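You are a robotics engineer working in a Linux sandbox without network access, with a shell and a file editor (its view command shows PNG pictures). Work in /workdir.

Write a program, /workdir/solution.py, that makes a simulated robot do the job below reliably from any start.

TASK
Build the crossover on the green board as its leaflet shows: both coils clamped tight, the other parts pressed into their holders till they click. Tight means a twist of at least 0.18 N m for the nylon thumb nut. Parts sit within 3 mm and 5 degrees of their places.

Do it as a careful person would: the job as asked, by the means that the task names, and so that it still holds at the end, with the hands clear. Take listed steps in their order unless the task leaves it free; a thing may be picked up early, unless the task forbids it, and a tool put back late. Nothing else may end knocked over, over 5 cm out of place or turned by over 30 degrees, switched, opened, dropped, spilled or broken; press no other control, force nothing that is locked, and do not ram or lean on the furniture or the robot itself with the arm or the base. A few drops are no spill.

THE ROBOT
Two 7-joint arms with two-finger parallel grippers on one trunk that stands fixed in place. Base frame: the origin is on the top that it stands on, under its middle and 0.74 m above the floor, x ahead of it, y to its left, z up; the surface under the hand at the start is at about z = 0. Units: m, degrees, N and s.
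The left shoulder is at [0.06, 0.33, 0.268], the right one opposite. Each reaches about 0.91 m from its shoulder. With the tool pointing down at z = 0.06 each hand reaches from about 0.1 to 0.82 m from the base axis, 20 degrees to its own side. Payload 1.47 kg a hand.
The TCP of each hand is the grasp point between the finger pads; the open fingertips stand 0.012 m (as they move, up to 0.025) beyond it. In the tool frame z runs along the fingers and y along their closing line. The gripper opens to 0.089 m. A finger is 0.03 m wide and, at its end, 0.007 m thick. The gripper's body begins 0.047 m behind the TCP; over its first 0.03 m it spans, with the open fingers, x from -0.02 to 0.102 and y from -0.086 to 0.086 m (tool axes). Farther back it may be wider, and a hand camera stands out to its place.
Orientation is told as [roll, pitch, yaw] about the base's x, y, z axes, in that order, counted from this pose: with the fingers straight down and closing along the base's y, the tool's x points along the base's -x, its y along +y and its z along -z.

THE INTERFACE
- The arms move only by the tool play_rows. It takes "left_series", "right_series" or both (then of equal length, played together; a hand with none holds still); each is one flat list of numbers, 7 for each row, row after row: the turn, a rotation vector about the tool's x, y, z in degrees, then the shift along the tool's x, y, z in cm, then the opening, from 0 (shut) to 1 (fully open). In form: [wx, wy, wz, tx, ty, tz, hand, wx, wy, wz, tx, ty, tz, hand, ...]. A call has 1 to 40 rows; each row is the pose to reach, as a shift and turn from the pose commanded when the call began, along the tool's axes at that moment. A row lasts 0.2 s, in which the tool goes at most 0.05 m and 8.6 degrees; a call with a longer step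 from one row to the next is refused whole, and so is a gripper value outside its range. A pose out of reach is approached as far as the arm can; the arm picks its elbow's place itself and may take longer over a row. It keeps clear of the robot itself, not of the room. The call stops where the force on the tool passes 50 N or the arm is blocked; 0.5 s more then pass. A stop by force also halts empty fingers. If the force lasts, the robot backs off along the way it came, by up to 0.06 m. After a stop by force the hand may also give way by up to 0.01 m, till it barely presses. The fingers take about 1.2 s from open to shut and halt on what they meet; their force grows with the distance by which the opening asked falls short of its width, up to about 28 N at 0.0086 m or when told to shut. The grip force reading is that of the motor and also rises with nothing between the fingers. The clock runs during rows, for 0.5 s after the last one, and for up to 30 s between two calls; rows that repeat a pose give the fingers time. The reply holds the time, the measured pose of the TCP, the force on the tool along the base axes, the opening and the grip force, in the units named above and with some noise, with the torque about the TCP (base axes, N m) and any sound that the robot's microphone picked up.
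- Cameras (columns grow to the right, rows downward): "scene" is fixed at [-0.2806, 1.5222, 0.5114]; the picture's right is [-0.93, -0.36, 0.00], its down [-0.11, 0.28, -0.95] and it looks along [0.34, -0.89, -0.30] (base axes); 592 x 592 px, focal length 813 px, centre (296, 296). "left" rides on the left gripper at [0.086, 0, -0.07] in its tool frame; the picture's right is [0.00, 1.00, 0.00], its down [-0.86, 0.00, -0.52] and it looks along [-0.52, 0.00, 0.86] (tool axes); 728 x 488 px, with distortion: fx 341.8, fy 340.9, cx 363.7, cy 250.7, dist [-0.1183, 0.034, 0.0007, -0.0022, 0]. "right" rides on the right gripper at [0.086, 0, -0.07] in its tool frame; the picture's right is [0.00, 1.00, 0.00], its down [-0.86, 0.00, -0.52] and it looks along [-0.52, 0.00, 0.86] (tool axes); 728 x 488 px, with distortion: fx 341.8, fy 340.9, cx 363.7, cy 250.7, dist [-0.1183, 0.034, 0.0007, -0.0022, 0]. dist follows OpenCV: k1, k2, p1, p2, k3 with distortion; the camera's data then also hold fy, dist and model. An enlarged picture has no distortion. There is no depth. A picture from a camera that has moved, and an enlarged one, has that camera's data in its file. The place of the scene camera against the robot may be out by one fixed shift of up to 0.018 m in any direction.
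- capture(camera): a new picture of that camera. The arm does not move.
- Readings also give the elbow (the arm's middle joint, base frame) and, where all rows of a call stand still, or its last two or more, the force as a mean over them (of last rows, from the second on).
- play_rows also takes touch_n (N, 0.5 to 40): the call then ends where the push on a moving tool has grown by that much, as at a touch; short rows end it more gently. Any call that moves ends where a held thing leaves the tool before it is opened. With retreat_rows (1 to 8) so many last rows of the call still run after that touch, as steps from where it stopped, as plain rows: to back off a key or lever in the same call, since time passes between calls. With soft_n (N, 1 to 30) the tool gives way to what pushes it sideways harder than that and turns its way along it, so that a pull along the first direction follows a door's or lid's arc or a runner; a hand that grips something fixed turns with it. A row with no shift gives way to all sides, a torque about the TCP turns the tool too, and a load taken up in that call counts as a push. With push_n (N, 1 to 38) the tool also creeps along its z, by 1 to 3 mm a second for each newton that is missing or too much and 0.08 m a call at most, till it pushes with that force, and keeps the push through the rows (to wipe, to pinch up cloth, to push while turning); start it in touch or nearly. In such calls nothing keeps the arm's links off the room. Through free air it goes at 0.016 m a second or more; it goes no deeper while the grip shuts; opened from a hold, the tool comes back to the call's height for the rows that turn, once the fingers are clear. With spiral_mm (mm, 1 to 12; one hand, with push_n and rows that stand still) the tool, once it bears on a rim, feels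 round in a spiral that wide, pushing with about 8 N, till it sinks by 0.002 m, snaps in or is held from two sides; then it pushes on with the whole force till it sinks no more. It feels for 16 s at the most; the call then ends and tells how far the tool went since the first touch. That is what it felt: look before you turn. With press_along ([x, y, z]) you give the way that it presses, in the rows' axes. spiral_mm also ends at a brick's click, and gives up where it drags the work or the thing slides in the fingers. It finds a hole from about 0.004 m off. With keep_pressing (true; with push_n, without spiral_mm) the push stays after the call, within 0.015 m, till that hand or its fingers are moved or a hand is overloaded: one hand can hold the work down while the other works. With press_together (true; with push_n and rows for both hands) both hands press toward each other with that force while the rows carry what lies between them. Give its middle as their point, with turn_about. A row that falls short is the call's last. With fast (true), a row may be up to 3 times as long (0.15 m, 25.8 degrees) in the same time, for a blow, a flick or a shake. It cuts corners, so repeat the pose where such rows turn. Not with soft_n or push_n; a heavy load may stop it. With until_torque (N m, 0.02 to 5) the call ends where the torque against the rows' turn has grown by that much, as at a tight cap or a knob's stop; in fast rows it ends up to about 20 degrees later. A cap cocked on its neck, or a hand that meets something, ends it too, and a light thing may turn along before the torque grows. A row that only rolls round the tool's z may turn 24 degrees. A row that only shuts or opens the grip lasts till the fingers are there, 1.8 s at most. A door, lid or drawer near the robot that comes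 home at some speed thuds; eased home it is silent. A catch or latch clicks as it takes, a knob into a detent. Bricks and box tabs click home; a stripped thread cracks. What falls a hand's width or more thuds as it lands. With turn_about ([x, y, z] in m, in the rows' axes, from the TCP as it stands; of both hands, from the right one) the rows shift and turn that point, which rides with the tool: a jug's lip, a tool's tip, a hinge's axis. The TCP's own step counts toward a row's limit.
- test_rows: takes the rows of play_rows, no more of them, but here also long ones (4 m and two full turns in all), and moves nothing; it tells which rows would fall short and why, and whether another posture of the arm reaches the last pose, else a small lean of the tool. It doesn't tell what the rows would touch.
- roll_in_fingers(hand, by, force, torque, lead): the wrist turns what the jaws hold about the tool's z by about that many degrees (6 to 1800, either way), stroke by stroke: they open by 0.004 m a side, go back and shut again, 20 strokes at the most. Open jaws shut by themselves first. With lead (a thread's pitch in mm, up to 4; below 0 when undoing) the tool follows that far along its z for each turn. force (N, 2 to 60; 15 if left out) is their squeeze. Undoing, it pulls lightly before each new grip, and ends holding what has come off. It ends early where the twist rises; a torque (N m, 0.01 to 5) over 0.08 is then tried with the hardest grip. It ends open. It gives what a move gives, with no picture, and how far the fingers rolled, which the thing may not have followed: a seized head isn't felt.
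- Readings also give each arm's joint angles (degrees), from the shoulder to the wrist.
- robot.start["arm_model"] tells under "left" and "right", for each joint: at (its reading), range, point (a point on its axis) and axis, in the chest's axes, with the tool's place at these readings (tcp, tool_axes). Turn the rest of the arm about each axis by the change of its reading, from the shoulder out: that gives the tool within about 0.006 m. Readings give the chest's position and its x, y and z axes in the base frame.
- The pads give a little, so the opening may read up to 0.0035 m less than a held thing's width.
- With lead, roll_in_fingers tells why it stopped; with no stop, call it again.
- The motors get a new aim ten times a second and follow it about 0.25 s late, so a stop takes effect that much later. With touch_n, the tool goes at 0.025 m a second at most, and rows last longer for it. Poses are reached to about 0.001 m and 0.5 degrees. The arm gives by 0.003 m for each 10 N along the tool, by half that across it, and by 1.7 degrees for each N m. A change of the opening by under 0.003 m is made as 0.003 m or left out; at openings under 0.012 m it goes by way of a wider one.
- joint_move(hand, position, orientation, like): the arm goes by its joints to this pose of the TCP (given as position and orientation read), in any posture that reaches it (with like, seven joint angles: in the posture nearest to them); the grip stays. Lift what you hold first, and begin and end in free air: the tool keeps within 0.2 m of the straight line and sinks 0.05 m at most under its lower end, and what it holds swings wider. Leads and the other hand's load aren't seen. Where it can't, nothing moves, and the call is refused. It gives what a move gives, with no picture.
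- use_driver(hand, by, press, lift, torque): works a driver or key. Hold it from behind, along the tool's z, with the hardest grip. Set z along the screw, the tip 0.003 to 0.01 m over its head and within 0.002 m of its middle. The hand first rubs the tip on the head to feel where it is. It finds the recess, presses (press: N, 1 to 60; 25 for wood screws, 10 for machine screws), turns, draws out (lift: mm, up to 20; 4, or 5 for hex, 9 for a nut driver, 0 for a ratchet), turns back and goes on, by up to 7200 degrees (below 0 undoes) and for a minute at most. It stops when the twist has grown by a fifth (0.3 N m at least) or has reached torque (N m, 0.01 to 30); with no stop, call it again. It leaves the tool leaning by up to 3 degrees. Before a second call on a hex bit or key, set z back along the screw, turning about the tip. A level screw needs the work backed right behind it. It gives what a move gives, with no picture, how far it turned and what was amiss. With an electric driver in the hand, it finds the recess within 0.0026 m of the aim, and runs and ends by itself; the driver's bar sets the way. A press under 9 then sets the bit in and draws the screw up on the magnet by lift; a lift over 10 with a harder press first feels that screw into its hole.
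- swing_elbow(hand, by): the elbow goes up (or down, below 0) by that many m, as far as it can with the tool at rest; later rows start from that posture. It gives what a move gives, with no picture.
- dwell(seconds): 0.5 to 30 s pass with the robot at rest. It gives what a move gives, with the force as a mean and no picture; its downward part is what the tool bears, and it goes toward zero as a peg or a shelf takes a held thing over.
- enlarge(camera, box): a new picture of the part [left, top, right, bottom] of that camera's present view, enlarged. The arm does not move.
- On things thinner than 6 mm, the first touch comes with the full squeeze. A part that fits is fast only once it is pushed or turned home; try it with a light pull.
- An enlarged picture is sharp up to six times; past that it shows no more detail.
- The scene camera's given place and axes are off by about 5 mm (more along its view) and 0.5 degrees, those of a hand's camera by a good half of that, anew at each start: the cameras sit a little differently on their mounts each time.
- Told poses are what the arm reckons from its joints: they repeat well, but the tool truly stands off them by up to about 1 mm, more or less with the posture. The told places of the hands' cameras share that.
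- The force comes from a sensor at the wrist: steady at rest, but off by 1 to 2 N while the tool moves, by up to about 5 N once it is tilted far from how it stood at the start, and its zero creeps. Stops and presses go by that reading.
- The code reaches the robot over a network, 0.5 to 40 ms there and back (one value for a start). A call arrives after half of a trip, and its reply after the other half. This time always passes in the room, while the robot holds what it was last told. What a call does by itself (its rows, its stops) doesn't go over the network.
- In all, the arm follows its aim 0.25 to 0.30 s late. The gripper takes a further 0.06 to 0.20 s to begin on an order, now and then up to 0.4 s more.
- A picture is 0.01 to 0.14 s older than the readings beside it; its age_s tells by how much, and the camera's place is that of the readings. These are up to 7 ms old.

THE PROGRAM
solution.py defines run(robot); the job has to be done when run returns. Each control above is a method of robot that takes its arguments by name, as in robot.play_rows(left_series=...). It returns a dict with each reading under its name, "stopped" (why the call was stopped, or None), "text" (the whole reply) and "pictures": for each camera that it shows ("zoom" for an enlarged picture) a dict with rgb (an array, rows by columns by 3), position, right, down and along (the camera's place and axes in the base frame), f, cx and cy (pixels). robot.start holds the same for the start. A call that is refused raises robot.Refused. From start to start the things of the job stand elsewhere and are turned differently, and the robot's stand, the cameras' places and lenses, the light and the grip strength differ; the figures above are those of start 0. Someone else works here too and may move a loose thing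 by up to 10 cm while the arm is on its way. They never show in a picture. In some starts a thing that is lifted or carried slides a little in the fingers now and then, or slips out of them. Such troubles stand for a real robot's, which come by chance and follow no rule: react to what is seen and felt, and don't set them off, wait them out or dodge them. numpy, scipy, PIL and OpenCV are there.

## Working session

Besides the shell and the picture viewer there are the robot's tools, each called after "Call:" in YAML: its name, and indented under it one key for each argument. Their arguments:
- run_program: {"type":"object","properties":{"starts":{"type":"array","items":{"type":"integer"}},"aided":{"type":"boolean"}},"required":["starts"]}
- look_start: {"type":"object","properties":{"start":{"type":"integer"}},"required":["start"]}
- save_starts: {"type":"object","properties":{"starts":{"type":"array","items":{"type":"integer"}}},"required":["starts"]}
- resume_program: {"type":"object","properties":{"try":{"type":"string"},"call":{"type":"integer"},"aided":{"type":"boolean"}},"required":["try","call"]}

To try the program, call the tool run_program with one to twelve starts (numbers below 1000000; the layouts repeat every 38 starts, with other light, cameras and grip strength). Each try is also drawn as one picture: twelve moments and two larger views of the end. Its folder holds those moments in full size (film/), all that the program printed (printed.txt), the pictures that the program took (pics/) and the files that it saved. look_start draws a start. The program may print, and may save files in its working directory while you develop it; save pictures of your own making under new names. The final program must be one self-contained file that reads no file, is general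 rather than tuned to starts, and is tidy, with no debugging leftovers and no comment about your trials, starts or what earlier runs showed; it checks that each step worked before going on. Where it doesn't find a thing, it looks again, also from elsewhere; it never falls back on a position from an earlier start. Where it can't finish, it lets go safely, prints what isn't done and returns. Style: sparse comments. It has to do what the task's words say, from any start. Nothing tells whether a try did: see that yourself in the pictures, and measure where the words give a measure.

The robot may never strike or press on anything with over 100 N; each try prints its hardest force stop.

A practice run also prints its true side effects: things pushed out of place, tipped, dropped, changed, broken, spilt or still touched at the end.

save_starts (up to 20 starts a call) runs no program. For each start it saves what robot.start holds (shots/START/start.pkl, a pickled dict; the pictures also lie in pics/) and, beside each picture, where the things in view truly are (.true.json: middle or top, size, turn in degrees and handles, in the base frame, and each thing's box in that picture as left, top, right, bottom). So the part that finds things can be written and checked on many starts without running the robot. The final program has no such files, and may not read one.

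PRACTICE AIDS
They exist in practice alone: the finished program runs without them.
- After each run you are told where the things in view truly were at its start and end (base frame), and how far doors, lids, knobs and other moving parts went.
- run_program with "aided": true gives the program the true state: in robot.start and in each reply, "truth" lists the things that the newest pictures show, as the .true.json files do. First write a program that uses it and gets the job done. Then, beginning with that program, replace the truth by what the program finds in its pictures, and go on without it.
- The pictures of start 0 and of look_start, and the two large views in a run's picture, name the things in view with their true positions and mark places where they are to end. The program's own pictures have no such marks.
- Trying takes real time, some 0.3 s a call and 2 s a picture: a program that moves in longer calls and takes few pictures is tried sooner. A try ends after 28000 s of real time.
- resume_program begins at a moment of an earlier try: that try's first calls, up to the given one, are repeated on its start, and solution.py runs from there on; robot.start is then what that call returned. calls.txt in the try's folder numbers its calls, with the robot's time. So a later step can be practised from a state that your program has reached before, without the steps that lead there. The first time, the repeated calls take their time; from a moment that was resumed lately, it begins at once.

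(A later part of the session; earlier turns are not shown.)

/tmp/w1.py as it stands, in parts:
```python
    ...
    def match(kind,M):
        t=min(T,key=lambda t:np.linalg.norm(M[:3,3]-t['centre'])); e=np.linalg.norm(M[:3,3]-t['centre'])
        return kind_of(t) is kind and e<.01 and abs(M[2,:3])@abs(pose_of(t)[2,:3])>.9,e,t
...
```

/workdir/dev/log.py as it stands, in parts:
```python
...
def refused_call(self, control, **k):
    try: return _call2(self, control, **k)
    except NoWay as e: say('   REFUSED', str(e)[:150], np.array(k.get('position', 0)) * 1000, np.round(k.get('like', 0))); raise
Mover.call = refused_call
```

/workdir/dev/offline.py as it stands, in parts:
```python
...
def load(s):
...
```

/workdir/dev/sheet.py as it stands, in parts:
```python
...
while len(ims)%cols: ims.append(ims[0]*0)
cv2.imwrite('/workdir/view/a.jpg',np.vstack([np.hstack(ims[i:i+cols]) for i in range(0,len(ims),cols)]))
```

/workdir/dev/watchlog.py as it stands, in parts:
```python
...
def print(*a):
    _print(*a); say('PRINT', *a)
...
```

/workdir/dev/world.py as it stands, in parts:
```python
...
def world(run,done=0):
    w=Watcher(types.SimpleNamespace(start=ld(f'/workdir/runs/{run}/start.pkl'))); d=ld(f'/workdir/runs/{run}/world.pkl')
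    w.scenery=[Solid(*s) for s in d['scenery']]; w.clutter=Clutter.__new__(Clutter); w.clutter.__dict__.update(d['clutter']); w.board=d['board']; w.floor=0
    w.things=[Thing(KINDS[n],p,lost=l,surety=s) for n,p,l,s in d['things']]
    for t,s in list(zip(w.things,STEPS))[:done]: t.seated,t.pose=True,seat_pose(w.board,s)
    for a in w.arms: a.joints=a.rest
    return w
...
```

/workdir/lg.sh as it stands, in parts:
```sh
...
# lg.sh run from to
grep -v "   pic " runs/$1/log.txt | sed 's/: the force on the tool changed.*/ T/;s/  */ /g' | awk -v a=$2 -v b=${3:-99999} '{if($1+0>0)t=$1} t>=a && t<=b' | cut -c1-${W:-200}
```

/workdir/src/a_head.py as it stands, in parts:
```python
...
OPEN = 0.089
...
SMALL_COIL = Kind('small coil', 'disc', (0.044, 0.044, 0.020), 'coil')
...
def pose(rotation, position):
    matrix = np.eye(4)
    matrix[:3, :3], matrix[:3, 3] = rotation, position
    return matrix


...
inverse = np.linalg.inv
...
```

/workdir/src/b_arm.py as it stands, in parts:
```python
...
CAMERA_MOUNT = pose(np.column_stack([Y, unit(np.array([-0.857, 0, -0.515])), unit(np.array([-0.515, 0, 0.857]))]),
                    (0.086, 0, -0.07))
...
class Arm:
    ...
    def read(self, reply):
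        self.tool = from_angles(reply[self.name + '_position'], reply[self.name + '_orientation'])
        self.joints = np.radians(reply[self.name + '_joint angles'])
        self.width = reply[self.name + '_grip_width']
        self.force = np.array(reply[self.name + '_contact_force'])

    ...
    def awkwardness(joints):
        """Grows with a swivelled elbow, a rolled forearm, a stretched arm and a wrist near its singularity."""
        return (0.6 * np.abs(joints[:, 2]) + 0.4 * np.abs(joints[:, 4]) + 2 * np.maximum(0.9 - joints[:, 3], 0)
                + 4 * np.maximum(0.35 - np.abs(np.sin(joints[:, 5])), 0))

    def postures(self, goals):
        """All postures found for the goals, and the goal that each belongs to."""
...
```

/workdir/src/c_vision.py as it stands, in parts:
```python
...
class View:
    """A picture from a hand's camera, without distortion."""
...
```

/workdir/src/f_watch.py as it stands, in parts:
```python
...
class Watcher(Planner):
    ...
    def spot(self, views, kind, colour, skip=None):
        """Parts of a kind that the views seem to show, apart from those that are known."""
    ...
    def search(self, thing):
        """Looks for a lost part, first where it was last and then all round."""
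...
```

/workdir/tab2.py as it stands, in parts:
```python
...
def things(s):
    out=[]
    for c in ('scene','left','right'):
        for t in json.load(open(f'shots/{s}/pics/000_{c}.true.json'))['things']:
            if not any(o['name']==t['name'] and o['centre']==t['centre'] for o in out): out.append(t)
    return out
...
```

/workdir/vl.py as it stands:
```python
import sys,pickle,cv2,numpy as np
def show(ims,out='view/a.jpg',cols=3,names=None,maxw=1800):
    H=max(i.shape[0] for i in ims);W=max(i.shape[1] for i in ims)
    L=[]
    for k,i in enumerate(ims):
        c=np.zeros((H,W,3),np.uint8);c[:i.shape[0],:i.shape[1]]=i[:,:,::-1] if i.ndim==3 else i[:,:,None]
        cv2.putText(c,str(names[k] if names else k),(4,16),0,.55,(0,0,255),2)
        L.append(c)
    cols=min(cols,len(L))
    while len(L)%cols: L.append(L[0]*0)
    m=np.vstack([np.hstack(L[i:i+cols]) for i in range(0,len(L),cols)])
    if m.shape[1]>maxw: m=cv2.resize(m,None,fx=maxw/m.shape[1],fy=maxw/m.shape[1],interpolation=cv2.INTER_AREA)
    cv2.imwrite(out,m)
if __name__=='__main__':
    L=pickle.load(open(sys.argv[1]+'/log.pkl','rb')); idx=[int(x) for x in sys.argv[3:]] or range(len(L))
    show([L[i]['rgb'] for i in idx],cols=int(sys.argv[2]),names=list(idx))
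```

Call:
run_program:
  starts: [27,76,77,78,79,80,81,82]
  aided: true

```text
start 27: the program ran to its end; ended at 1079 s after 446 calls; force stops 0; side effects: none; picture: runs/031_start27/film.png
truly, at the start (base frame, m): large coil middle [0.337, 0.078, 0.014], turned -142.0 degrees; small coil middle [0.174, -0.339, 0.01], turned 87.0 degrees; nylon thumb nut middle [0.256, -0.356, 0.008], turned -27.0 degrees; nylon thumb nut middle [0.309, 0.204, 0.008], turned 131.0 degrees; ceramic resistor middle [0.429, -0.045, 0.007], turned -106.0 degrees; ceramic resistor middle [0.127, -0.133, 0.006], turned 122.0 degrees; terminal plug middle [0.423, -0.215, 0.007], turned -85.0 degrees; terminal plug middle [0.145, -0.049, 0.007], turned -87.0 degrees; film capacitor middle [0.311, -0.474, 0.011], turned -5.0 degrees; film capacitor middle [0.185, 0.157, 0.008], turned -26.0 degrees; round capacitor middle [0.359, -0.338, 0.015], turned 55.0 degrees; round capacitor middle [0.125, 0.013, 0.011], turned -123.0 degrees; crossover board middle [0.3, -0.13, 0.035], turned -90.0 degrees; crossover leaflet middle [0.589, -0.103, 0.133], turned -87.0 degrees
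truly, at the end (base frame, m): large coil middle [0.335, -0.05, 0.035], turned -146.0 degrees; small coil middle [0.342, -0.217, 0.031], turned 118.0 degrees; nylon thumb nut middle [0.342, -0.217, 0.049], turned -26.0 degrees; nylon thumb nut middle [0.335, -0.049, 0.057], turned 109.0 degrees; ceramic resistor middle [0.292, -0.138, 0.031], turned 90.0 degrees; ceramic resistor middle [0.248, -0.138, 0.03], turned 90.0 degrees; terminal plug middle [0.244, -0.218, 0.032], turned 90.0 degrees; terminal plug middle [0.236, -0.042, 0.032], turned 90.0 degrees; film capacitor middle [0.274, -0.052, 0.037], turned 90.0 degrees; film capacitor middle [0.288, -0.216, 0.034], turned 90.0 degrees; round capacitor middle [0.346, -0.117, 0.044], turned -85.0 degrees; round capacitor middle [0.346, -0.165, 0.039], turned 8.0 degrees; window brace middle [0.239, -0.585, 0.047], turned -90.0 degrees; window brace middle [0.291, -0.585, 0.047], turned -90.0 degrees; brace rack middle [0.265, -0.585, 0.014], turned -90.0 degrees; driver cover middle [0.29, 0.625, 0.022], turned -90.0 degrees

start 76: the program ran to its end; ended at 1018 s after 425 calls; force stops 0; side effects: none; picture: runs/031_start76/film.png
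truly, at the start (base frame, m): large coil middle [0.378, 0.571, 0.014], turned -75.0 degrees; small coil middle [0.304, 0.025, 0.01], turned 157.0 degrees; nylon thumb nut middle [0.383, 0.209, 0.008], turned -150.0 degrees; nylon thumb nut middle [0.093, 0.57, 0.008], turned 161.0 degrees; ceramic resistor middle [0.194, 0.613, 0.007], turned -113.0 degrees; ceramic resistor middle [0.242, -0.095, 0.006], turned -6.0 degrees; terminal plug middle [0.447, -0.103, 0.007], turned 143.0 degrees; terminal plug middle [0.321, 0.453, 0.007], turned -58.0 degrees; film capacitor middle [-0.039, 0.103, 0.011], turned 139.0 degrees; film capacitor middle [0.4, 0.119, 0.008], turned 94.0 degrees; round capacitor middle [0.027, 0.163, 0.015], turned 19.0 degrees; round capacitor middle [0.246, 0.421, 0.011], turned 140.0 degrees; crossover leaflet middle [0.536, 0.193, 0.133], turned -88.0 degrees; crossover board middle [0.25, 0.22, 0.035], turned -90.0 degrees; diaphragm middle [0.105, 0.98, 0.009], turned 90.0 degrees; felt pad middle [0.335, -0.19, 0.01], turned 90.0 degrees
truly, at the end (base frame, m): small coil middle [0.292, 0.132, 0.031], turned 177.0 degrees; nylon thumb nut middle [0.292, 0.133, 0.049], turned -176.0 degrees; terminal plug middle [0.186, 0.309, 0.032], turned 90.0 degrees; film capacitor middle [0.224, 0.299, 0.037], turned 90.0 degrees; round capacitor middle [0.296, 0.185, 0.039], turned 21.0 degrees; small speaker cabinet middle [0.23, -0.51, 0.05], turned -90.0 degrees; small baffle middle [0.4, -0.51, 0.028], turned -90.0 degrees; baffle rest middle [0.4, -0.51, 0.011], turned -90.0 degrees; cone driver middle [0.185, -0.745, 0.023], turned 90.0 degrees; brass thumb screw middle [0.348, -0.75, 0.024], turned 90.0 degrees

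start 77: the program ran to its end; ended at 1017 s after 414 calls; force stops 0; side effects: none; picture: runs/031_start77/film.png
truly, at the start (base frame, m): large coil middle [0.412, 0.196, 0.014], turned 63.0 degrees; small coil middle [0.344, -0.303, 0.01], turned 62.0 degrees; nylon thumb nut middle [0.331, -0.232, 0.008], turned 147.0 degrees; nylon thumb nut middle [0.226, 0.364, 0.008], turned -178.0 degrees; ceramic resistor middle [0.429, 0.269, 0.007], turned -169.0 degrees; ceramic resistor middle [0.4, -0.224, 0.006], turned 98.0 degrees; terminal plug middle [0.081, -0.203, 0.007], turned -161.0 degrees; terminal plug middle [0.282, 0.272, 0.007], turned 172.0 degrees; film capacitor middle [0.478, -0.236, 0.011], turned 93.0 degrees; film capacitor middle [0.137, -0.124, 0.008], turned -15.0 degrees; round capacitor middle [0.215, -0.24, 0.015], turned -35.0 degrees; round capacitor middle [0.193, 0.223, 0.011], turned 7.0 degrees; crossover board middle [0.3, -0.03, 0.035], turned -90.0 degrees; crossover leaflet middle [0.601, 0.062, 0.133], turned -98.0 degrees
truly, at the end (base frame, m): large coil middle [0.334, 0.05, 0.035], turned 46.0 degrees; small coil middle [0.342, -0.118, 0.031], turned 58.0 degrees; nylon thumb nut middle [0.335, 0.05, 0.057], turned 106.0 degrees; nylon thumb nut middle [0.342, -0.118, 0.049], turned 106.0 degrees; ceramic resistor middle [0.292, -0.038, 0.031], turned 90.0 degrees; ceramic resistor middle [0.248, -0.038, 0.03], turned 90.0 degrees; terminal plug middle [0.244, -0.118, 0.032], turned 90.0 degrees; terminal plug middle [0.236, 0.058, 0.032], turned 90.0 degrees; film capacitor middle [0.274, 0.048, 0.037], turned 90.0 degrees; film capacitor middle [0.288, -0.116, 0.034], turned 90.0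 degrees; round capacitor middle [0.346, -0.018, 0.044], turned -51.0 degrees; round capacitor middle [0.346, -0.066, 0.039], turned 27.0 degrees; window brace middle [0.239, -0.485, 0.047], turned -90.0 degrees; window brace middle [0.291, -0.485, 0.047], turned -90.0 degrees; brace rack middle [0.265, -0.485, 0.014], turned -90.0 degrees; felt pad middle [0.38, -0.535, 0.01], turned 90.0 degrees
L1: the large coil slipped out of the right hand
C2: the black capacitor slipped out of the left hand

start 78: the program ran to its end; ended at 1003 s after 407 calls; force stops 0; side effects: none; picture: runs/031_start78/film.png
truly, at the start (base frame, m): large coil middle [0.174, 0.248, 0.014], turned -115.0 degrees; small coil middle [0.348, -0.448, 0.01], turned -163.0 degrees; nylon thumb nut middle [0.27, -0.362, 0.008], turned -73.0 degrees; nylon thumb nut middle [0.283, 0.063, 0.008], turned 100.0 degrees; ceramic resistor middle [0.456, 0.058, 0.007], turned -177.0 degrees; ceramic resistor middle [0.434, -0.226, 0.006], turned 89.0 degrees; terminal plug middle [0.181, -0.338, 0.007], turned 46.0 degrees; terminal plug middle [0.43, -0.047, 0.007], turned -56.0 degrees; film capacitor middle [0.466, -0.355, 0.011], turned 54.0 degrees; film capacitor middle [0.109, 0.024, 0.008], turned -124.0 degrees; round capacitor middle [0.19, -0.441, 0.015], turned 77.0 degrees; round capacitor middle [0.468, 0.132, 0.011], turned -111.0 degrees; crossover board middle [0.3, -0.13, 0.035], turned -90.0 degrees; crossover leaflet middle [0.621, -0.194, 0.133], turned -88.0 degrees
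truly, at the end (base frame, m): large coil middle [0.335, -0.05, 0.035], turned -148.0 degrees; small coil middle [0.341, -0.218, 0.031], turned -90.0 degrees; nylon thumb nut middle [0.342, -0.218, 0.049], turned -88.0 degrees; nylon thumb nut middle [0.335, -0.05, 0.057], turned 56.0 degrees; ceramic resistor middle [0.292, -0.138, 0.031], turned 90.0 degrees; ceramic resistor middle [0.248, -0.138, 0.03], turned 90.0 degrees; terminal plug middle [0.244, -0.218, 0.032], turned 90.0 degrees; terminal plug middle [0.236, -0.042, 0.032], turned 90.0 degrees; film capacitor middle [0.274, -0.052, 0.037], turned 90.0 degrees; film capacitor middle [0.288, -0.216, 0.034], turned 90.0 degrees; round capacitor middle [0.346, -0.118, 0.044], turned -30.0 degrees; round capacitor middle [0.346, -0.166, 0.039], turned -21.0 degrees; window brace middle [0.239, -0.585, 0.047], turned -90.0 degrees; window brace middle [0.291, -0.585, 0.047], turned -90.0 degrees; brace rack middle [0.265, -0.585, 0.014], turned -90.0 degrees; driver cover middle [0.29, 0.625, 0.022], turned -90.0 degrees

start 79: the program ran to its end; ended at 1057 s after 448 calls; force stops 0; side effects: none; picture: runs/031_start79/film.png
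truly, at the start (base frame, m): large coil middle [0.361, 0.154, 0.014], turned 71.0 degrees; small coil middle [0.371, -0.432, 0.01], turned 152.0 degrees; nylon thumb nut middle [0.237, -0.022, 0.008], turned 112.0 degrees; ceramic resistor middle [0.474, 0.124, 0.007], turned 57.0 degrees; ceramic resistor middle [0.156, -0.229, 0.006], turned -166.0 degrees; terminal plug middle [0.414, -0.242, 0.007], turned 92.0 degrees; terminal plug middle [0.353, -0.026, 0.007], turned -8.0 degrees; film capacitor middle [0.202, -0.432, 0.011], turned -44.0 degrees; film capacitor middle [0.345, 0.029, 0.008], turned -46.0 degrees; round capacitor middle [0.297, -0.506, 0.015], turned -6.0 degrees; round capacitor middle [0.435, 0.022, 0.011], turned 122.0 degrees; crossover board middle [0.3, -0.23, 0.035], turned -90.0 degrees; crossover leaflet middle [0.598, -0.262, 0.133], turned -96.0 degrees
truly, at the end (base frame, m): large coil middle [0.335, -0.151, 0.035], turned 57.0 degrees; small coil middle [0.341, -0.319, 0.031], turned 141.0 degrees; nylon thumb nut middle [0.342, -0.318, 0.049], turned -160.0 degrees; nylon thumb nut middle [0.335, -0.15, 0.057], turned 58.0 degrees; ceramic resistor middle [0.292, -0.238, 0.031], turned 90.0 degrees; ceramic resistor middle [0.248, -0.238, 0.03], turned 90.0 degrees; terminal plug middle [0.244, -0.318, 0.032], turned 90.0 degrees; terminal plug middle [0.236, -0.142, 0.032], turned 90.0 degrees; film capacitor middle [0.274, -0.152, 0.037], turned 90.0 degrees; film capacitor middle [0.288, -0.316, 0.034], turned 90.0 degrees; round capacitor middle [0.346, -0.218, 0.044], turned -50.0 degrees; round capacitor middle [0.346, -0.266, 0.039], turned -19.0 degrees; window brace middle [0.239, -0.685, 0.047], turned -90.0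 degrees; window brace middle [0.291, -0.685, 0.047], turned -90.0 degrees; brace rack middle [0.265, -0.685, 0.014], turned -90.0 degrees; felt pad middle [0.385, -0.64, 0.01], turned 90.0 degrees
L2: the fingers did not close on the small coil

start 80: the program ran to its end; ended at 1046 s after 447 calls; force stops 0; side effects: none; picture: runs/031_start80/film.png
truly, at the start (base frame, m): large coil middle [0.264, 0.195, 0.014], turned 175.0 degrees; small coil middle [0.427, -0.251, 0.01], turned -167.0 degrees; nylon thumb nut middle [0.306, -0.263, 0.008], turned -23.0 degrees; nylon thumb nut middle [0.419, -0.013, 0.008], turned -167.0 degrees; ceramic resistor middle [0.149, 0.182, 0.007], turned -41.0 degrees; ceramic resistor middle [0.245, -0.349, 0.006], turned -81.0 degrees; terminal plug middle [0.365, -0.273, 0.007], turned -115.0 degrees; terminal plug middle [0.251, 0.282, 0.007], turned 34.0 degrees; film capacitor middle [0.135, -0.21, 0.011], turned 85.0 degrees; film capacitor middle [0.116, -0.017, 0.008], turned 19.0 degrees; round capacitor middle [0.175, -0.098, 0.015], turned -30.0 degrees; round capacitor middle [0.404, 0.219, 0.011], turned -31.0 degrees; crossover leaflet middle [0.583, 0.065, 0.133], turned -99.0 degrees; crossover board middle [0.3, -0.03, 0.035], turned -90.0 degrees; window brace middle [0.291, -0.485, 0.047], turned -90.0 degrees; felt pad middle [0.385, -0.44, 0.01], turned 90.0 degrees
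truly, at the end (base frame, m): large coil middle [0.334, 0.05, 0.035], turned 149.0 degrees; small coil middle [0.342, -0.119, 0.031], turned -150.0 degrees; nylon thumb nut middle [0.335, 0.05, 0.057], turned -53.0 degrees; nylon thumb nut middle [0.342, -0.118, 0.049], turned 167.0 degrees; ceramic resistor middle [0.292, -0.038, 0.031], turned 90.0 degrees; ceramic resistor middle [0.248, -0.038, 0.03], turned 90.0 degrees; terminal plug middle [0.236, 0.058, 0.032], turned 90.0 degrees; terminal plug middle [0.244, -0.118, 0.032], turned 90.0 degrees; film capacitor middle [0.274, 0.048, 0.037], turned 90.0 degrees; film capacitor middle [0.288, -0.116, 0.034], turned 90.0 degrees; round capacitor middle [0.346, -0.018, 0.044], turned 30.0 degrees; round capacitor middle [0.346, -0.066, 0.039], turned 21.0 degrees; window brace middle [0.239, -0.485, 0.047], turned -90.0 degrees; window brace middle [0.291, -0.485, 0.047], turned -90.0 degrees; brace rack middle [0.265, -0.485, 0.014], turned -90.0 degrees; felt pad middle [0.38, -0.535, 0.01], turned 90.0 degrees
L1: the fingers did not close on the thumb nut

start 81: the program ran to its end; ended at 1030 s after 416 calls; force stops 0; side effects: none; picture: runs/031_start81/film.png
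truly, at the start (base frame, m): large coil middle [0.5, 0.151, 0.014], turned -100.0 degrees; small coil middle [0.427, -0.329, 0.01], turned -84.0 degrees; nylon thumb nut middle [0.405, -0.459, 0.008], turned -34.0 degrees; nylon thumb nut middle [0.21, 0.21, 0.008], turned -162.0 degrees; ceramic resistor middle [0.314, 0.305, 0.007], turned -67.0 degrees; ceramic resistor middle [0.206, -0.4, 0.006], turned 114.0 degrees; terminal plug middle [0.422, -0.106, 0.007], turned 82.0 degrees; terminal plug middle [0.369, 0.044, 0.007], turned -114.0 degrees; film capacitor middle [0.347, -0.373, 0.011], turned 131.0 degrees; film capacitor middle [0.082, -0.108, 0.008], turned -92.0 degrees; round capacitor middle [0.424, -0.185, 0.015], turned -15.0 degrees; round capacitor middle [0.19, 0.078, 0.011], turned 74.0 degrees; crossover leaflet middle [0.587, -0.261, 0.133], turned -88.0 degrees; crossover board middle [0.3, -0.13, 0.035], turned -90.0 degrees
truly, at the end (base frame, m): large coil middle [0.335, -0.05, 0.035], turned -54.0 degrees; small coil middle [0.342, -0.217, 0.031], turned -92.0 degrees; nylon thumb nut middle [0.335, -0.05, 0.057], turned 62.0 degrees; nylon thumb nut middle [0.342, -0.218, 0.049], turned 92.0 degrees; ceramic resistor middle [0.292, -0.138, 0.031], turned 90.0 degrees; ceramic resistor middle [0.248, -0.138, 0.03], turned 90.0 degrees; terminal plug middle [0.244, -0.218, 0.032], turned 90.0 degrees; terminal plug middle [0.236, -0.042, 0.032], turned 90.0 degrees; film capacitor middle [0.274, -0.052, 0.037], turned 90.0 degrees; film capacitor middle [0.288, -0.216, 0.034], turned 90.0 degrees; round capacitor middle [0.346, -0.118, 0.044], turned -50.0 degrees; round capacitor middle [0.346, -0.166, 0.039], turned -20.0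 degrees; window brace middle [0.239, -0.585, 0.047], turned -90.0 degrees; window brace middle [0.291, -0.585, 0.047], turned -90.0 degrees; brace rack middle [0.265, -0.585, 0.014], turned -90.0 degrees; felt pad middle [0.385, -0.54, 0.01], turned 90.0 degrees

start 82: the program ran to its end; ended at 1206 s after 763 calls; force stops 0; side effects: none; picture: runs/031_start82/film.png
truly, at the start (base frame, m): large coil middle [0.43, 0.245, 0.014], turned -61.0 degrees; small coil middle [0.212, -0.316, 0.01], turned 28.0 degrees; nylon thumb nut middle [0.186, -0.231, 0.008], turned 142.0 degrees; nylon thumb nut middle [0.291, 0.323, 0.008], turned -44.0 degrees; ceramic resistor middle [0.258, 0.203, 0.007], turned -80.0 degrees; ceramic resistor middle [0.431, -0.078, 0.006], turned -54.0 degrees; terminal plug middle [0.436, -0.184, 0.007], turned -50.0 degrees; terminal plug middle [0.09, 0.036, 0.007], turned 18.0 degrees; film capacitor middle [0.086, -0.036, 0.011], turned -24.0 degrees; film capacitor middle [0.143, -0.129, 0.008], turned -91.0 degrees; round capacitor middle [0.426, 0.036, 0.015], turned 96.0 degrees; round capacitor middle [0.072, 0.217, 0.011], turned 3.0 degrees; crossover board middle [0.3, -0.03, 0.035], turned -90.0 degrees; crossover leaflet middle [0.615, -0.119, 0.133], turned -94.0 degrees
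truly, at the end (base frame, m): large coil middle [0.335, 0.051, 0.035], turned -129.0 degrees; small coil middle [0.342, -0.118, 0.031], turned -169.0 degrees; nylon thumb nut middle [0.342, -0.118, 0.049], turned -107.0 degrees; nylon thumb nut middle [0.335, 0.05, 0.057], turned -152.0 degrees; ceramic resistor middle [0.292, -0.038, 0.031], turned 90.0 degrees; ceramic resistor middle [0.248, -0.038, 0.03], turned 90.0 degrees; terminal plug middle [0.236, 0.059, 0.032], turned 90.0 degrees; terminal plug middle [0.12, 0.05, 0.007], turned -30.0 degrees; film capacitor middle [0.086, -0.036, 0.011], turned -24.0 degrees; film capacitor middle [0.143, -0.129, 0.008], turned -91.0 degrees; round capacitor middle [0.426, 0.036, 0.015], turned 96.0 degrees; round capacitor middle [0.072, 0.217, 0.011], turned 3.0 degrees; window brace middle [0.239, -0.485, 0.047], turned -90.0 degrees; window brace middle [0.291, -0.485, 0.047], turned -90.0 degrees; brace rack middle [0.265, -0.485, 0.014], turned -90.0 degrees; felt pad middle [0.38, -0.535, 0.01], turned 90.0 degrees
OUT: the plug is not where it can be taken
OUT: the plug is not where it can be taken
OUT: the plug is not where it can be taken
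OUT: the plug is not where it can be taken
OUT: the plug is not where it can be taken
OUT: the plug is not where it can be taken
OUT: the plug is not where it can be taken
OUT: the plug is not where it can be taken
OUT: the plug is not where it can be taken
OUT: the plug is not where it can be taken
OUT: the plug is not where it can be taken
OUT: the plug is not where it can be taken
OUT: the plug is not where it can be taken
OUT: the plug is not where it can be taken
OUT: the plug is not where it can be taken
OUT: the plug is not where it can be taken
OUT: the plug is not where it can be taken
OUT: the plug is not where it can be taken
OUT: the plug is not where it can be taken
OUT: the plug is not where it can be taken
OUT: the plug is not where it can be taken
OUT: the plug is not where it can be taken
Stopped: the plug could not be brought to OUT. Not done: plug at OUT, red capacitor at C3, yellow capacitor at C4, blue capacitor at C1, black capacitor at C2
```

```bash
cd /workdir && awk '/STEP OUT/,/END/' runs/031_start82/log.txt | sed 's/: the force on the tool changed.*/ T/;s/  */ /g' | cut -c1-190 | head -48; grep -h -E "TESTROWS|NODESCENT|REFUSED" runs/031_*/log.txt | cut -c1-330 | head -20
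```

```text
STEP OUT plug cpu 34
 696.6 joint l [102.5 40.6 114.3] F [0.7 1.1 1. ] w22.1 g0 [75, -25, -2, 162, 21, 44, 76] 
 697.8 play_ l [102.5 40.6 114.2] F [0.6 1.3 1.2] w36.0 g0 
 pic 41 sight
 accept plug merit 1.00 sure 21 err [-0.1 -0. 0. ] dz0 dy0 tilt 90/90 
 698.9 play_ l [102.5 40.6 114.3] F [0.6 1.2 1.2] w36.0 g0 
 703.0 play_ l {'touch_n': 5} [92. 36.7 30. ] F [0.6 1. 0.9] w36.0 g0 
 704.4 play_ l [91.9 36.8 29.8] F [0.6 1.2 1.2] w22.1 g28 
 705.5 play_ l [102.7 40.5 113.9] F [0.1 0.3 0.8] w22.1 g29 
 pic 42 held
 held q0.66 slid [-0.5 -0.1 -0.5] rot [0. 0. 0.] 
 inhand plug err [-0.9 -0.1 -0.3] dz0 dy0 tilt 90/90 board [0. 0.]
 707.6 joint l [131.3 43.3 113.6] F [0.4 0.7 1.3] w22.1 g28 [69, -15, 1, 151, 12, 56, 32] 
 708.7 play_ l [122. 49. 59.4] F [0.8 1.1 1.1] w22.1 g28 
 711.7 play_ l {'touch_n': 3} [122. 48.1 29.7] F [0.7 1.5 2.4] w22.1 g28 stopped in row 12 (left hand) T
 712.9 play_ l [122. 48.1 29.6] F [0.4 1.5 1.4] w36.0 g0 
 714.0 play_ l [131.8 43.5 113.6] F [0.4 0.5 1.3] w36.0 g0 
 716.9 joint l [370.4 251.1 256.1] F [0.5 0.9 1.4] w36.0 g0 [9, -25, 1, 136, 6, 76, -14] 
 719.6 joint l [240.2 540. 399.9] F [0.6 0.8 1.4] w36.0 g0 [-50, -36, 0, 121, 0, 96, -60] 
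 722.4 joint r [ 420.8 -230.9 262.4] F [ 0.3 -0.8 -0.4] w40.1 g0 [15, -20, 1, 131, 0, 69, -20] 
 725.1 joint r [129.3 63.9 111.6] F [ 0.5 -0.9 -0.1] w40.1 g0 [74, -3, 6, 141, 0, 42, 20] 
 725.9 play_ r [129.2 63.9 111.7] F [ 0.5 -0.9 -0.1] w40.1 g0 
 pic 43 sight
 accept plug merit 0.84 sure 3 err [ 0.7 -0.4 0. ] dz180 dy180 tilt 90/90 
 728.0 joint r [127.6 60.8 114.3] F [ 0.2 -0.8 -0.3] w40.1 g0 [73, 6, 5, 128, 5, 60, 15] 
 728.8 play_ r [127.7 60.8 114.2] F [ 0.1 -0.7 0. ] w40.1 g0 
 pic 44 sight
 accept plug merit 0.78 sure 22 err [ 0.2 -0.4 0. ] dz0 dy0 tilt 90/90 
 730.3 joint r [129.5 64.2 111.7] F [ 0.3 -0.7 -0.4] w40.1 g0 [74, -3, 6, 141, 0, 42, 19] 
 731.0 play_ r [129.4 64.1 111.4] F [ 0.3 -0.8 -0.3] w40.1 g0 
 pic 45 sight
 accept plug merit 0.83 sure 1 err [ 0.4 -0.5 0. ] dz180 dy180 tilt 90/90 
 733.2 joint r [127.2 60.8 114.3] F [ 0.3 -1.2 0. ] w40.1 g0 [72, 6, 6, 128, 4, 60, 15] 
 734.0 play_ r [127.1 60.8 114.1] F [ 0.4 -1.1 -0.1] w40.1 g0 
 pic 46 sight
 accept plug merit 0.80 sure 21 err [ 0.3 -0.3 0. ] dz0 dy0 tilt 90/90 
 735.6 joint r [129.3 63.6 111.5] F [ 0.5 -0.8 -0.4] w40.1 g0 [73, -3, 7, 141, 0, 42, 20] 
 736.3 play_ r [129.5 64. 111.9] F [ 0.5 -0.7 -0.3] w40.1 g0 
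 pic 47 sight
 accept plug merit 0.84 sure 1 err [ 0.4 -0.8 0. ] dz180 dy180 tilt 90/90 
 738.4 joint r [127.7 60.5 114.3] F [ 0.4 -1.2 -0.2] w40.1 g0 [72, 6, 6, 128, 4, 60, 15] 
 739.2 play_ r [127.6 60.4 114.1] F [ 0.4 -1. -0.2] w40.1 g0 
 pic 48 sight
 accept plug merit 0.74 sure 19 err [ 0.3 -0.6 0. ] dz0 dy0 tilt 90/90 
 740.7 joint r [129.7 64.3 111.8] F [ 0.3 -1. -0.1] w40.1 g0 [72, -3, 7, 141, 1, 42, 20] 
 741.5 play_ r [129.8 64.3 111.7] F [ 0.4 -0.9 -0.3] w40.1 g0 
 pic 49 sight
 accept plug merit 0.84 sure 1 err [ 0.2 -0.8 0. ] dz180 dy180 tilt 90/90 
   TESTROWS [ 176.  -342.2   29.6] right hand would fall short: row 3, 4, 5 (row 3: the arm would meet the robot's body; short by 0.005 m and 0.0 degrees; no clear posture reaches the last pose from here; it does with the tool turned by [-28.0, 2.0, 10.0] degrees about the base axes)
   NODESCENT [ True] [10.] [4.7] [-25. -24.  -1. 178.  15.  52.  15.]
   NODESCENT [False] [16.1] [2.9] [ 80. -31. -48. 179. -47.  32. 143.]
   REFUSED joint_move was refused: it found no way there; nothing moved [197.4 212.5 140.8] [ 95. -29. -40. 154. 157. -52. -16.]
   REFUSED joint_move was refused: it found no way there; nothing moved [374.1  98.2 210.5] [ 82. -28. -29. 151. 118. -21. -34.]
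   REFUSED joint_move was refused: it found no way there; nothing moved [294.1  74.2 193.3] [ 28.  27.  -0. 120.  76.  99.  31.]
   REFUSED joint_move was refused: it found no way there; nothing moved [185.4 283.8 143.3] [ 43. -22.  -0. 157. 168. -54. -40.]
   REFUSED joint_move was refused: it found no way there; nothing moved [390.5 212.4 189.8] [ 42. -23.  -1. 153. 129. -24. -55.]
   REFUSED joint_move was refused: it found no way there; nothing moved [224.6 299.6 140.9] [ 38. -25. -20. 155. 169. -49. -64.]
   REFUSED joint_move was refused: it found no way there; nothing moved [428.  278.6 199. ] [ 40. -25. -14. 152. 127. -20. -69.]
   REFUSED joint_move was refused: it found no way there; nothing moved [416.9  -9.7 222.1] [ 64. -11. -13. 144.  81.   1. -65.]
   REFUSED joint_move was refused: it found no way there; nothing moved [416.9  -9.7 222.1] [ 64. -11. -13. 144.  81.   1. -65.]
   NODESCENT [False] [5.8] [3.6] [-97. -26.  -3. 179.  -0.  55.   3.]
   REFUSED joint_move was refused: it found no way there; nothing moved [391.3 108.  229.2] [ 69.  -1. -10. 133.  84.   4. -62.]
   REFUSED joint_move was refused: it found no way there; nothing moved [391.3 108.  229.2] [ 69.  -1. -10. 133.  84.   4. -62.]
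   REFUSED joint_move was refused: it found no way there; nothing moved [ 243.4 -318.6  143.5] [ 58. -28. -40. 153. 157. -52. -54.]
   REFUSED joint_move was refused: it found no way there; nothing moved [ 446.9 -272.5  211.8] [ 55. -29. -30. 150. 118. -22. -62.]
   REFUSED joint_move was refused: it found no way there; nothing moved [278.1  20.4 214.7] [ 16.   8.   0. 138.  68.  96.  24.]
   TESTROWS [ 128.  -209.4   25.6] right hand would fall short: row 4, 5 (row 4: the arm would meet the robot's body; short by 0.005 m and 0.0 degrees; no clear posture reaches the last pose from here; it does with the tool turned by [-15.0, 1.0, 0.0] degrees about the base axes)
   NODESCENT [ True] [7.2] [3.6] [ 89.  -7. -24. 166. 172. -21.  78.]
```

```bash
cd /workdir && cat > dev/crop.py <<'E'
# crops around the guessed part in data/*.pkl pictures: crop.py RUN n n n ...
import sys,glob,pickle,cv2,numpy as np
ims=[]
for n in sys.argv[2:]:
    d=pickle.load(open(glob.glob(f'/workdir/runs/{sys.argv[1]}/data/{int(n):03d}_*')[0],'rb')); p=d['pic']
    q=d['guess'][:3,3]-np.array(p['position']); x,y,z=(q@np.array(p[k]) for k in('right','down','along')); u,v=p['cx']+p['f']*x/z,p['cy']+p['f']*y/z
    im=cv2.getRectSubPix(np.ascontiguousarray(p['rgb'][:,:,::-1]),(110,110),(u,v)); im=cv2.resize(im,(330,330),interpolation=cv2.INTER_CUBIC); cv2.putText(im,n,(4,16),0,.55,(0,0,255),2); ims.append(im)
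cv2.imwrite('/workdir/view/a.jpg',np.hstack(ims))
E
python3 dev/crop.py 031_start82 41 43 44 45; cat dev/lib.py
```

```text
# offline access to the program's sources
import os;os.environ['OMP_NUM_THREADS']='1';os.environ['OPENBLAS_NUM_THREADS']='1'
import sys,pickle,time,json,types,glob
sys.path.insert(0,'/workdir')
for _f in ('src/a_head.py','src/b_arm.py','src/c_vision.py','src/d_motion.py','src/e_plan.py','src/f_watch.py','dev/truth.py'):
    if os.path.exists('/workdir/'+_f): exec(compile(open('/workdir/'+_f).read(),'/workdir/'+_f,'exec'))
from vl import show
np.set_printoptions(precision=3,suppress=True,linewidth=170)
def ld(f): return pickle.load(open(f,'rb'))
def proj(p,T,P):
    q=placed(inverse(T),P); x=q[...,0]/q[...,2]; y=q[...,1]/q[...,2]
    if 'dist' in p:
        k1,k2,p1,p2,k3=p['dist']; r=x*x+y*y; s=1+r*(k1+r*(k2+r*k3))
        x,y=x*s+2*p1*x*y+p2*(r+2*x*x),y*s+p1*(r+2*y*y)+2*p2*x*y
    return np.stack([p['f']*x+p['cx'],p.get('fy',p['f'])*y+p['cy']],-1),q[...,2]
def wire(S):
    h=S.half
    if S.round:
        a=np.linspace(0,2*np.pi,25);L=[np.c_[h[0]*np.cos(a),h[0]*np.sin(a),a*0+z] for z in(-h[2],h[2])]
        L+=[np.linspace((h[0]*c,h[0]*s,-h[2]),(h[0]*c,h[0]*s,h[2]),12) for c,s in((1,0),(0,1),(-1,0),(0,-1))]
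    else:
        L=[]
        for ax in range(3):
            for s,t in product((1,-1),(1,-1)):
                a=np.roll([1,s,t],ax)*h;b=np.roll([-1,s,t],ax)*h;L.append(np.linspace(a,b,10))
    return [placed(S.pose,l) for l in L]
def draw(im,p,T,lines,col=(255,0,0)):
    for l in lines:
        uv,z=proj(p,T,l);ok=(z>.03)&(abs(uv-364).max(1)<700)
        for a,b,o in zip(uv,uv[1:],ok&np.roll(ok,-1)):
            if o: cv2.line(im,tuple((a*16).astype(int)),tuple((b*16).astype(int)),col,1,cv2.LINE_AA,4)
def ortho(p,T,c,half,z,res):
    xs=c[0]+np.arange(half[0],-half[0],-res); ys=c[1]+np.arange(half[1],-half[1],-res)
    A,B=np.meshgrid(xs,ys,indexing='ij'); uv,d=proj(p,T,np.stack([A,B,A*0+z],-1)); uv[d<.02]=-9
    return cv2.remap(p['rgb'],*uv.astype(np.float32).transpose(2,0,1),cv2.INTER_LINEAR)
INDEX=ld('/workdir/dev/index.pkl')
STARTS=sorted({i[0].split('/')[3] for i in INDEX},key=lambda s:int(s.split('start')[1]))
def files(run,*tags,arm=None,kind=None): return [i[0] for i in INDEX if f'/{run}/' in i[0] and i[1] in tags and arm in(None,i[3]) and kind in(None,i[2])]
def arms_of(run):
    st=ld(f'/workdir/runs/{run}/start.pkl'); A=[Arm(n,st) for n in('left','right')]
    f=f'/workdir/runs/{run}/calib.pkl'
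    if os.path.exists(f):
        for a,c in zip(A,ld(f)): a.__dict__.update(c)
    return A
def view_of(d,A):
    for a,q,w,t in zip(A,d['joints'],d['widths'],d['tools']): a.joints,a.width,a.tool=q,w,t
    v=View(d['pic'],A[d['arm']=='right'],A); v.d=d; return v
def seen_of(run): return json.load(open(f'/workdir/runs/{run}/seen.json'))
def true_board(run): return shift((*[t for t in seen_of(run) if t['name']=='crossover board'][0]['centre'][:2],BOARD_TOP))
def rgb(v): return v.rgb.copy()
def paint(im,v,edges,col=(255,0,0),k=1):
    for a,b in (v.project(edges)*k+(k-1)/2).clip(-3000,3000): cv2.line(im,tuple((a*16).astype(int)),tuple((b*16).astype(int)),col,1,cv2.LINE_AA,4)
    return im
KINDS={s.kind.name:s.kind for s in STEPS}
```

View /workdir/view/a.jpg

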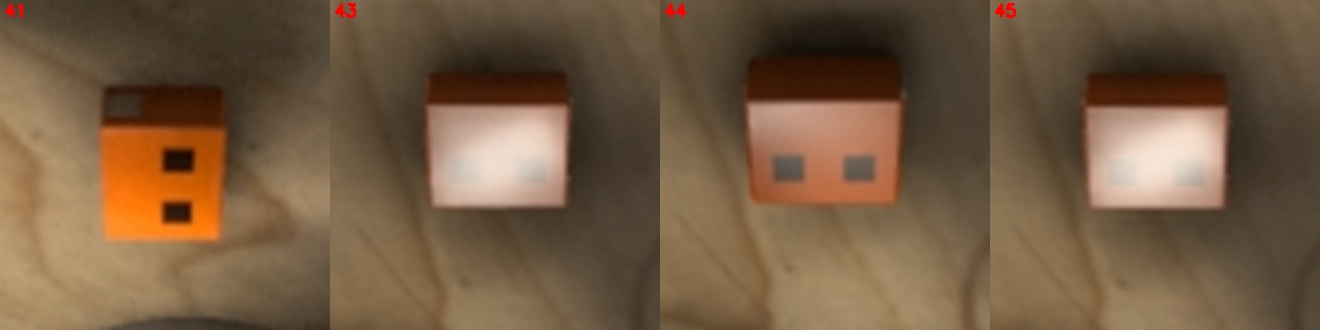

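```bash
cd /workdir && cat > /tmp/s1.py <<'E'
import re,glob,collections
W=collections.defaultdict(list)
for f in sorted(glob.glob('runs/02[5-9]_*/log.txt')+glob.glob('runs/03*/log.txt')):
    n=0
    for l in open(f):
        m=re.match(r'\s+(THING|accept|offer) (.*?) (\[|merit|err)',l)
        if not m or 'coil' in l or 'nut' in l or 'dz' not in l: continue
        if f.endswith('031_start82/log.txt') and m[1]=='accept' and 'plug' in l:
            n+=1
            if n>6: continue
        dz,dy=map(int,re.search(r'dz(\d+) dy(\d+)',l).groups()); s=int(re.search(r'sure (\d+)',l)[1])
        wrong=dz>90 or ('plug' in l and dy>90)
        W[m[1],m[2],wrong].append(s)
import numpy as np
for k in sorted(W):
    v=sorted(W[k]); print(k,len(v),v if k[2] else np.percentile(v,[0,10,50,100]).round())
E
python3 /tmp/s1.py; grep -h "other way" runs/02[5-9]*/printed.txt runs/03*/printed.txt
```

```text
('THING', 'black capacitor', False) 9 [ 1.  1.  3. 13.]
('THING', 'black capacitor', True) 19 [1, 2, 4, 5, 5, 5, 5, 5, 7, 7, 8, 9, 9, 9, 10, 10, 10, 10, 11]
('THING', 'blue capacitor', False) 15 [ 0.  3.  8. 12.]
('THING', 'blue capacitor', True) 13 [1, 1, 2, 3, 3, 4, 5, 7, 7, 9, 9, 9, 11]
('THING', 'green resistor', False) 28 [ 5. 10. 19. 28.]
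('THING', 'plug', False) 56 [ 1.  4.  7. 13.]
('THING', 'red capacitor', False) 28 [ 8. 10. 19. 27.]
('THING', 'white resistor', False) 27 [ 0. 13. 21. 36.]
('THING', 'white resistor', True) 1 [1]
('THING', 'yellow capacitor', False) 27 [ 1.  7. 13. 20.]
('accept', 'black capacitor', False) 22 [ 2.  4. 16. 31.]
('accept', 'black capacitor', True) 24 [4, 8, 9, 13, 13, 14, 15, 15, 17, 17, 17, 17, 18, 19, 19, 20, 20, 20, 20, 20, 21, 21, 22, 23]
('accept', 'blue capacitor', False) 26 [ 8.  8. 18. 22.]
('accept', 'blue capacitor', True) 16 [1, 1, 4, 6, 7, 11, 11, 13, 15, 18, 19, 19, 19, 20, 20, 31]
('accept', 'green resistor', False) 67 [ 6.  6. 42. 50.]
('accept', 'plug', False) 81 [ 5. 16. 20. 26.]
('accept', 'plug', True) 4 [1, 1, 2, 3]
('accept', 'red capacitor', False) 60 [ 7. 21. 41. 50.]
('accept', 'red capacitor', True) 1 [0]
('accept', 'white resistor', False) 39 [ 6. 42. 52. 61.]
('accept', 'yellow capacitor', False) 38 [ 6. 22. 31. 44.]
('offer', 'black capacitor', False) 25 [ 3. 37. 56. 70.]
('offer', 'blue capacitor', False) 25 [24. 30. 44. 70.]
('offer', 'green resistor', False) 26 [31. 42. 47. 57.]
('offer', 'plug', False) 51 [17. 21. 26. 30.]
('offer', 'red capacitor', False) 24 [24. 30. 40. 42.]
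('offer', 'white resistor', False) 27 [48. 49. 52. 64.]
('offer', 'yellow capacitor', False) 24 [29. 30. 33. 36.]
C2: the black capacitor is the other way round
C1: the blue capacitor is the other way round
C2: the black capacitor is the other way round
```

```bash
cd /workdir && cat dev/world.py; cat runs/030_start27/pics/111_left.json | head -c 700
```

```text
# a planner on the world that a run's survey built
exec(open('/workdir/dev/replay.py').read().split("if __name__")[0])
def world(run,done=0):
    w=Watcher(types.SimpleNamespace(start=ld(f'/workdir/runs/{run}/start.pkl'))); d=ld(f'/workdir/runs/{run}/world.pkl')
    w.scenery=[Solid(*s) for s in d['scenery']]; w.clutter=Clutter.__new__(Clutter); w.clutter.__dict__.update(d['clutter']); w.board=d['board']; w.floor=0
    w.things=[Thing(KINDS[n],p,lost=l,surety=s) for n,p,l,s in d['things']]
    for t,s in list(zip(w.things,STEPS))[:done]: t.seated,t.pose=True,seat_pose(w.board,s)
    for a in w.arms: a.joints=a.rest
    return w
def heightmap(w):
    H=w.clutter.heights[::-1,::-1]; return cv2.resize(cv2.applyColorMap(np.uint8(H/.3*255),cv2.COLORMAP_JET),None,fx=6,fy=6,interpolation=0)
{"position": [0.4869, 0.1986, 0.2693], "right": [-0.0045, -1.0, 0.0013], "down": [-0.857, 0.0046, 0.5152], "along": [-0.5152, 0.0012, -0.8571], "f": 341.8, "cx": 363.7, "cy": 250.7, "fy": 340.9, "dist": [-0.1183, 0.034, 0.0007, -0.0022, 0], "model": "radial", "age_s": 0.025}
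```

```bash
cd /workdir && cat >> dev/world.py <<'E'
def plain_view(w,run,name):
    """View of a picture in pics/ of a run without logs"""
    p=json.load(open(f'/workdir/runs/{run}/pics/{name}.json')); p['rgb']=cv2.imread(f'/workdir/runs/{run}/pics/{name}.png')[:,:,::-1].copy()
    a=w.arms['right' in name]; u,_,v=np.linalg.svd(np.column_stack([p['right'],p['down'],p['along']])); a.tool=pose(u@v,p['position'])@inverse(CAMERA_MOUNT)
    q=a.postures(a.tool[None])[0]; a.joints=q[np.argmin(a.awkwardness(q))]; a.width=OPEN
    return View(p,a,w.arms)
E
cat > /tmp/t1.py <<'E'
exec(open('/workdir/dev/world.py').read())
w=world('031_start27',1)
for a,c in zip(w.arms,ld('/workdir/runs/031_start27/calib.pkl')): a.table_chroma=c['table_chroma']
w.things[1].lost=True
v=plain_view(w,'030_start27','111_left')
for col in('coil','any'):
    for f in w.spot([v],SMALL_COIL,col): print(col,'%.2f'%f.merit,f.pose[:3,3],f.pose[:3,2])
E
python3 /tmp/t1.py
```

```text
coil 0.64 [0.38 0.2  0.01] [0. 0. 1.]
coil 0.65 [ 0.432 -0.036  0.022] [ 0.963 -0.268  0.   ]
coil 0.19 [0.384 0.2   0.022] [0.999 0.05  0.   ]
any 0.64 [0.38 0.2  0.01] [0. 0. 1.]
any 0.18 [0.386 0.201 0.022] [0.919 0.395 0.   ]
any 0.23 [0.197 0.15  0.022] [0.81  0.586 0.   ]
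```

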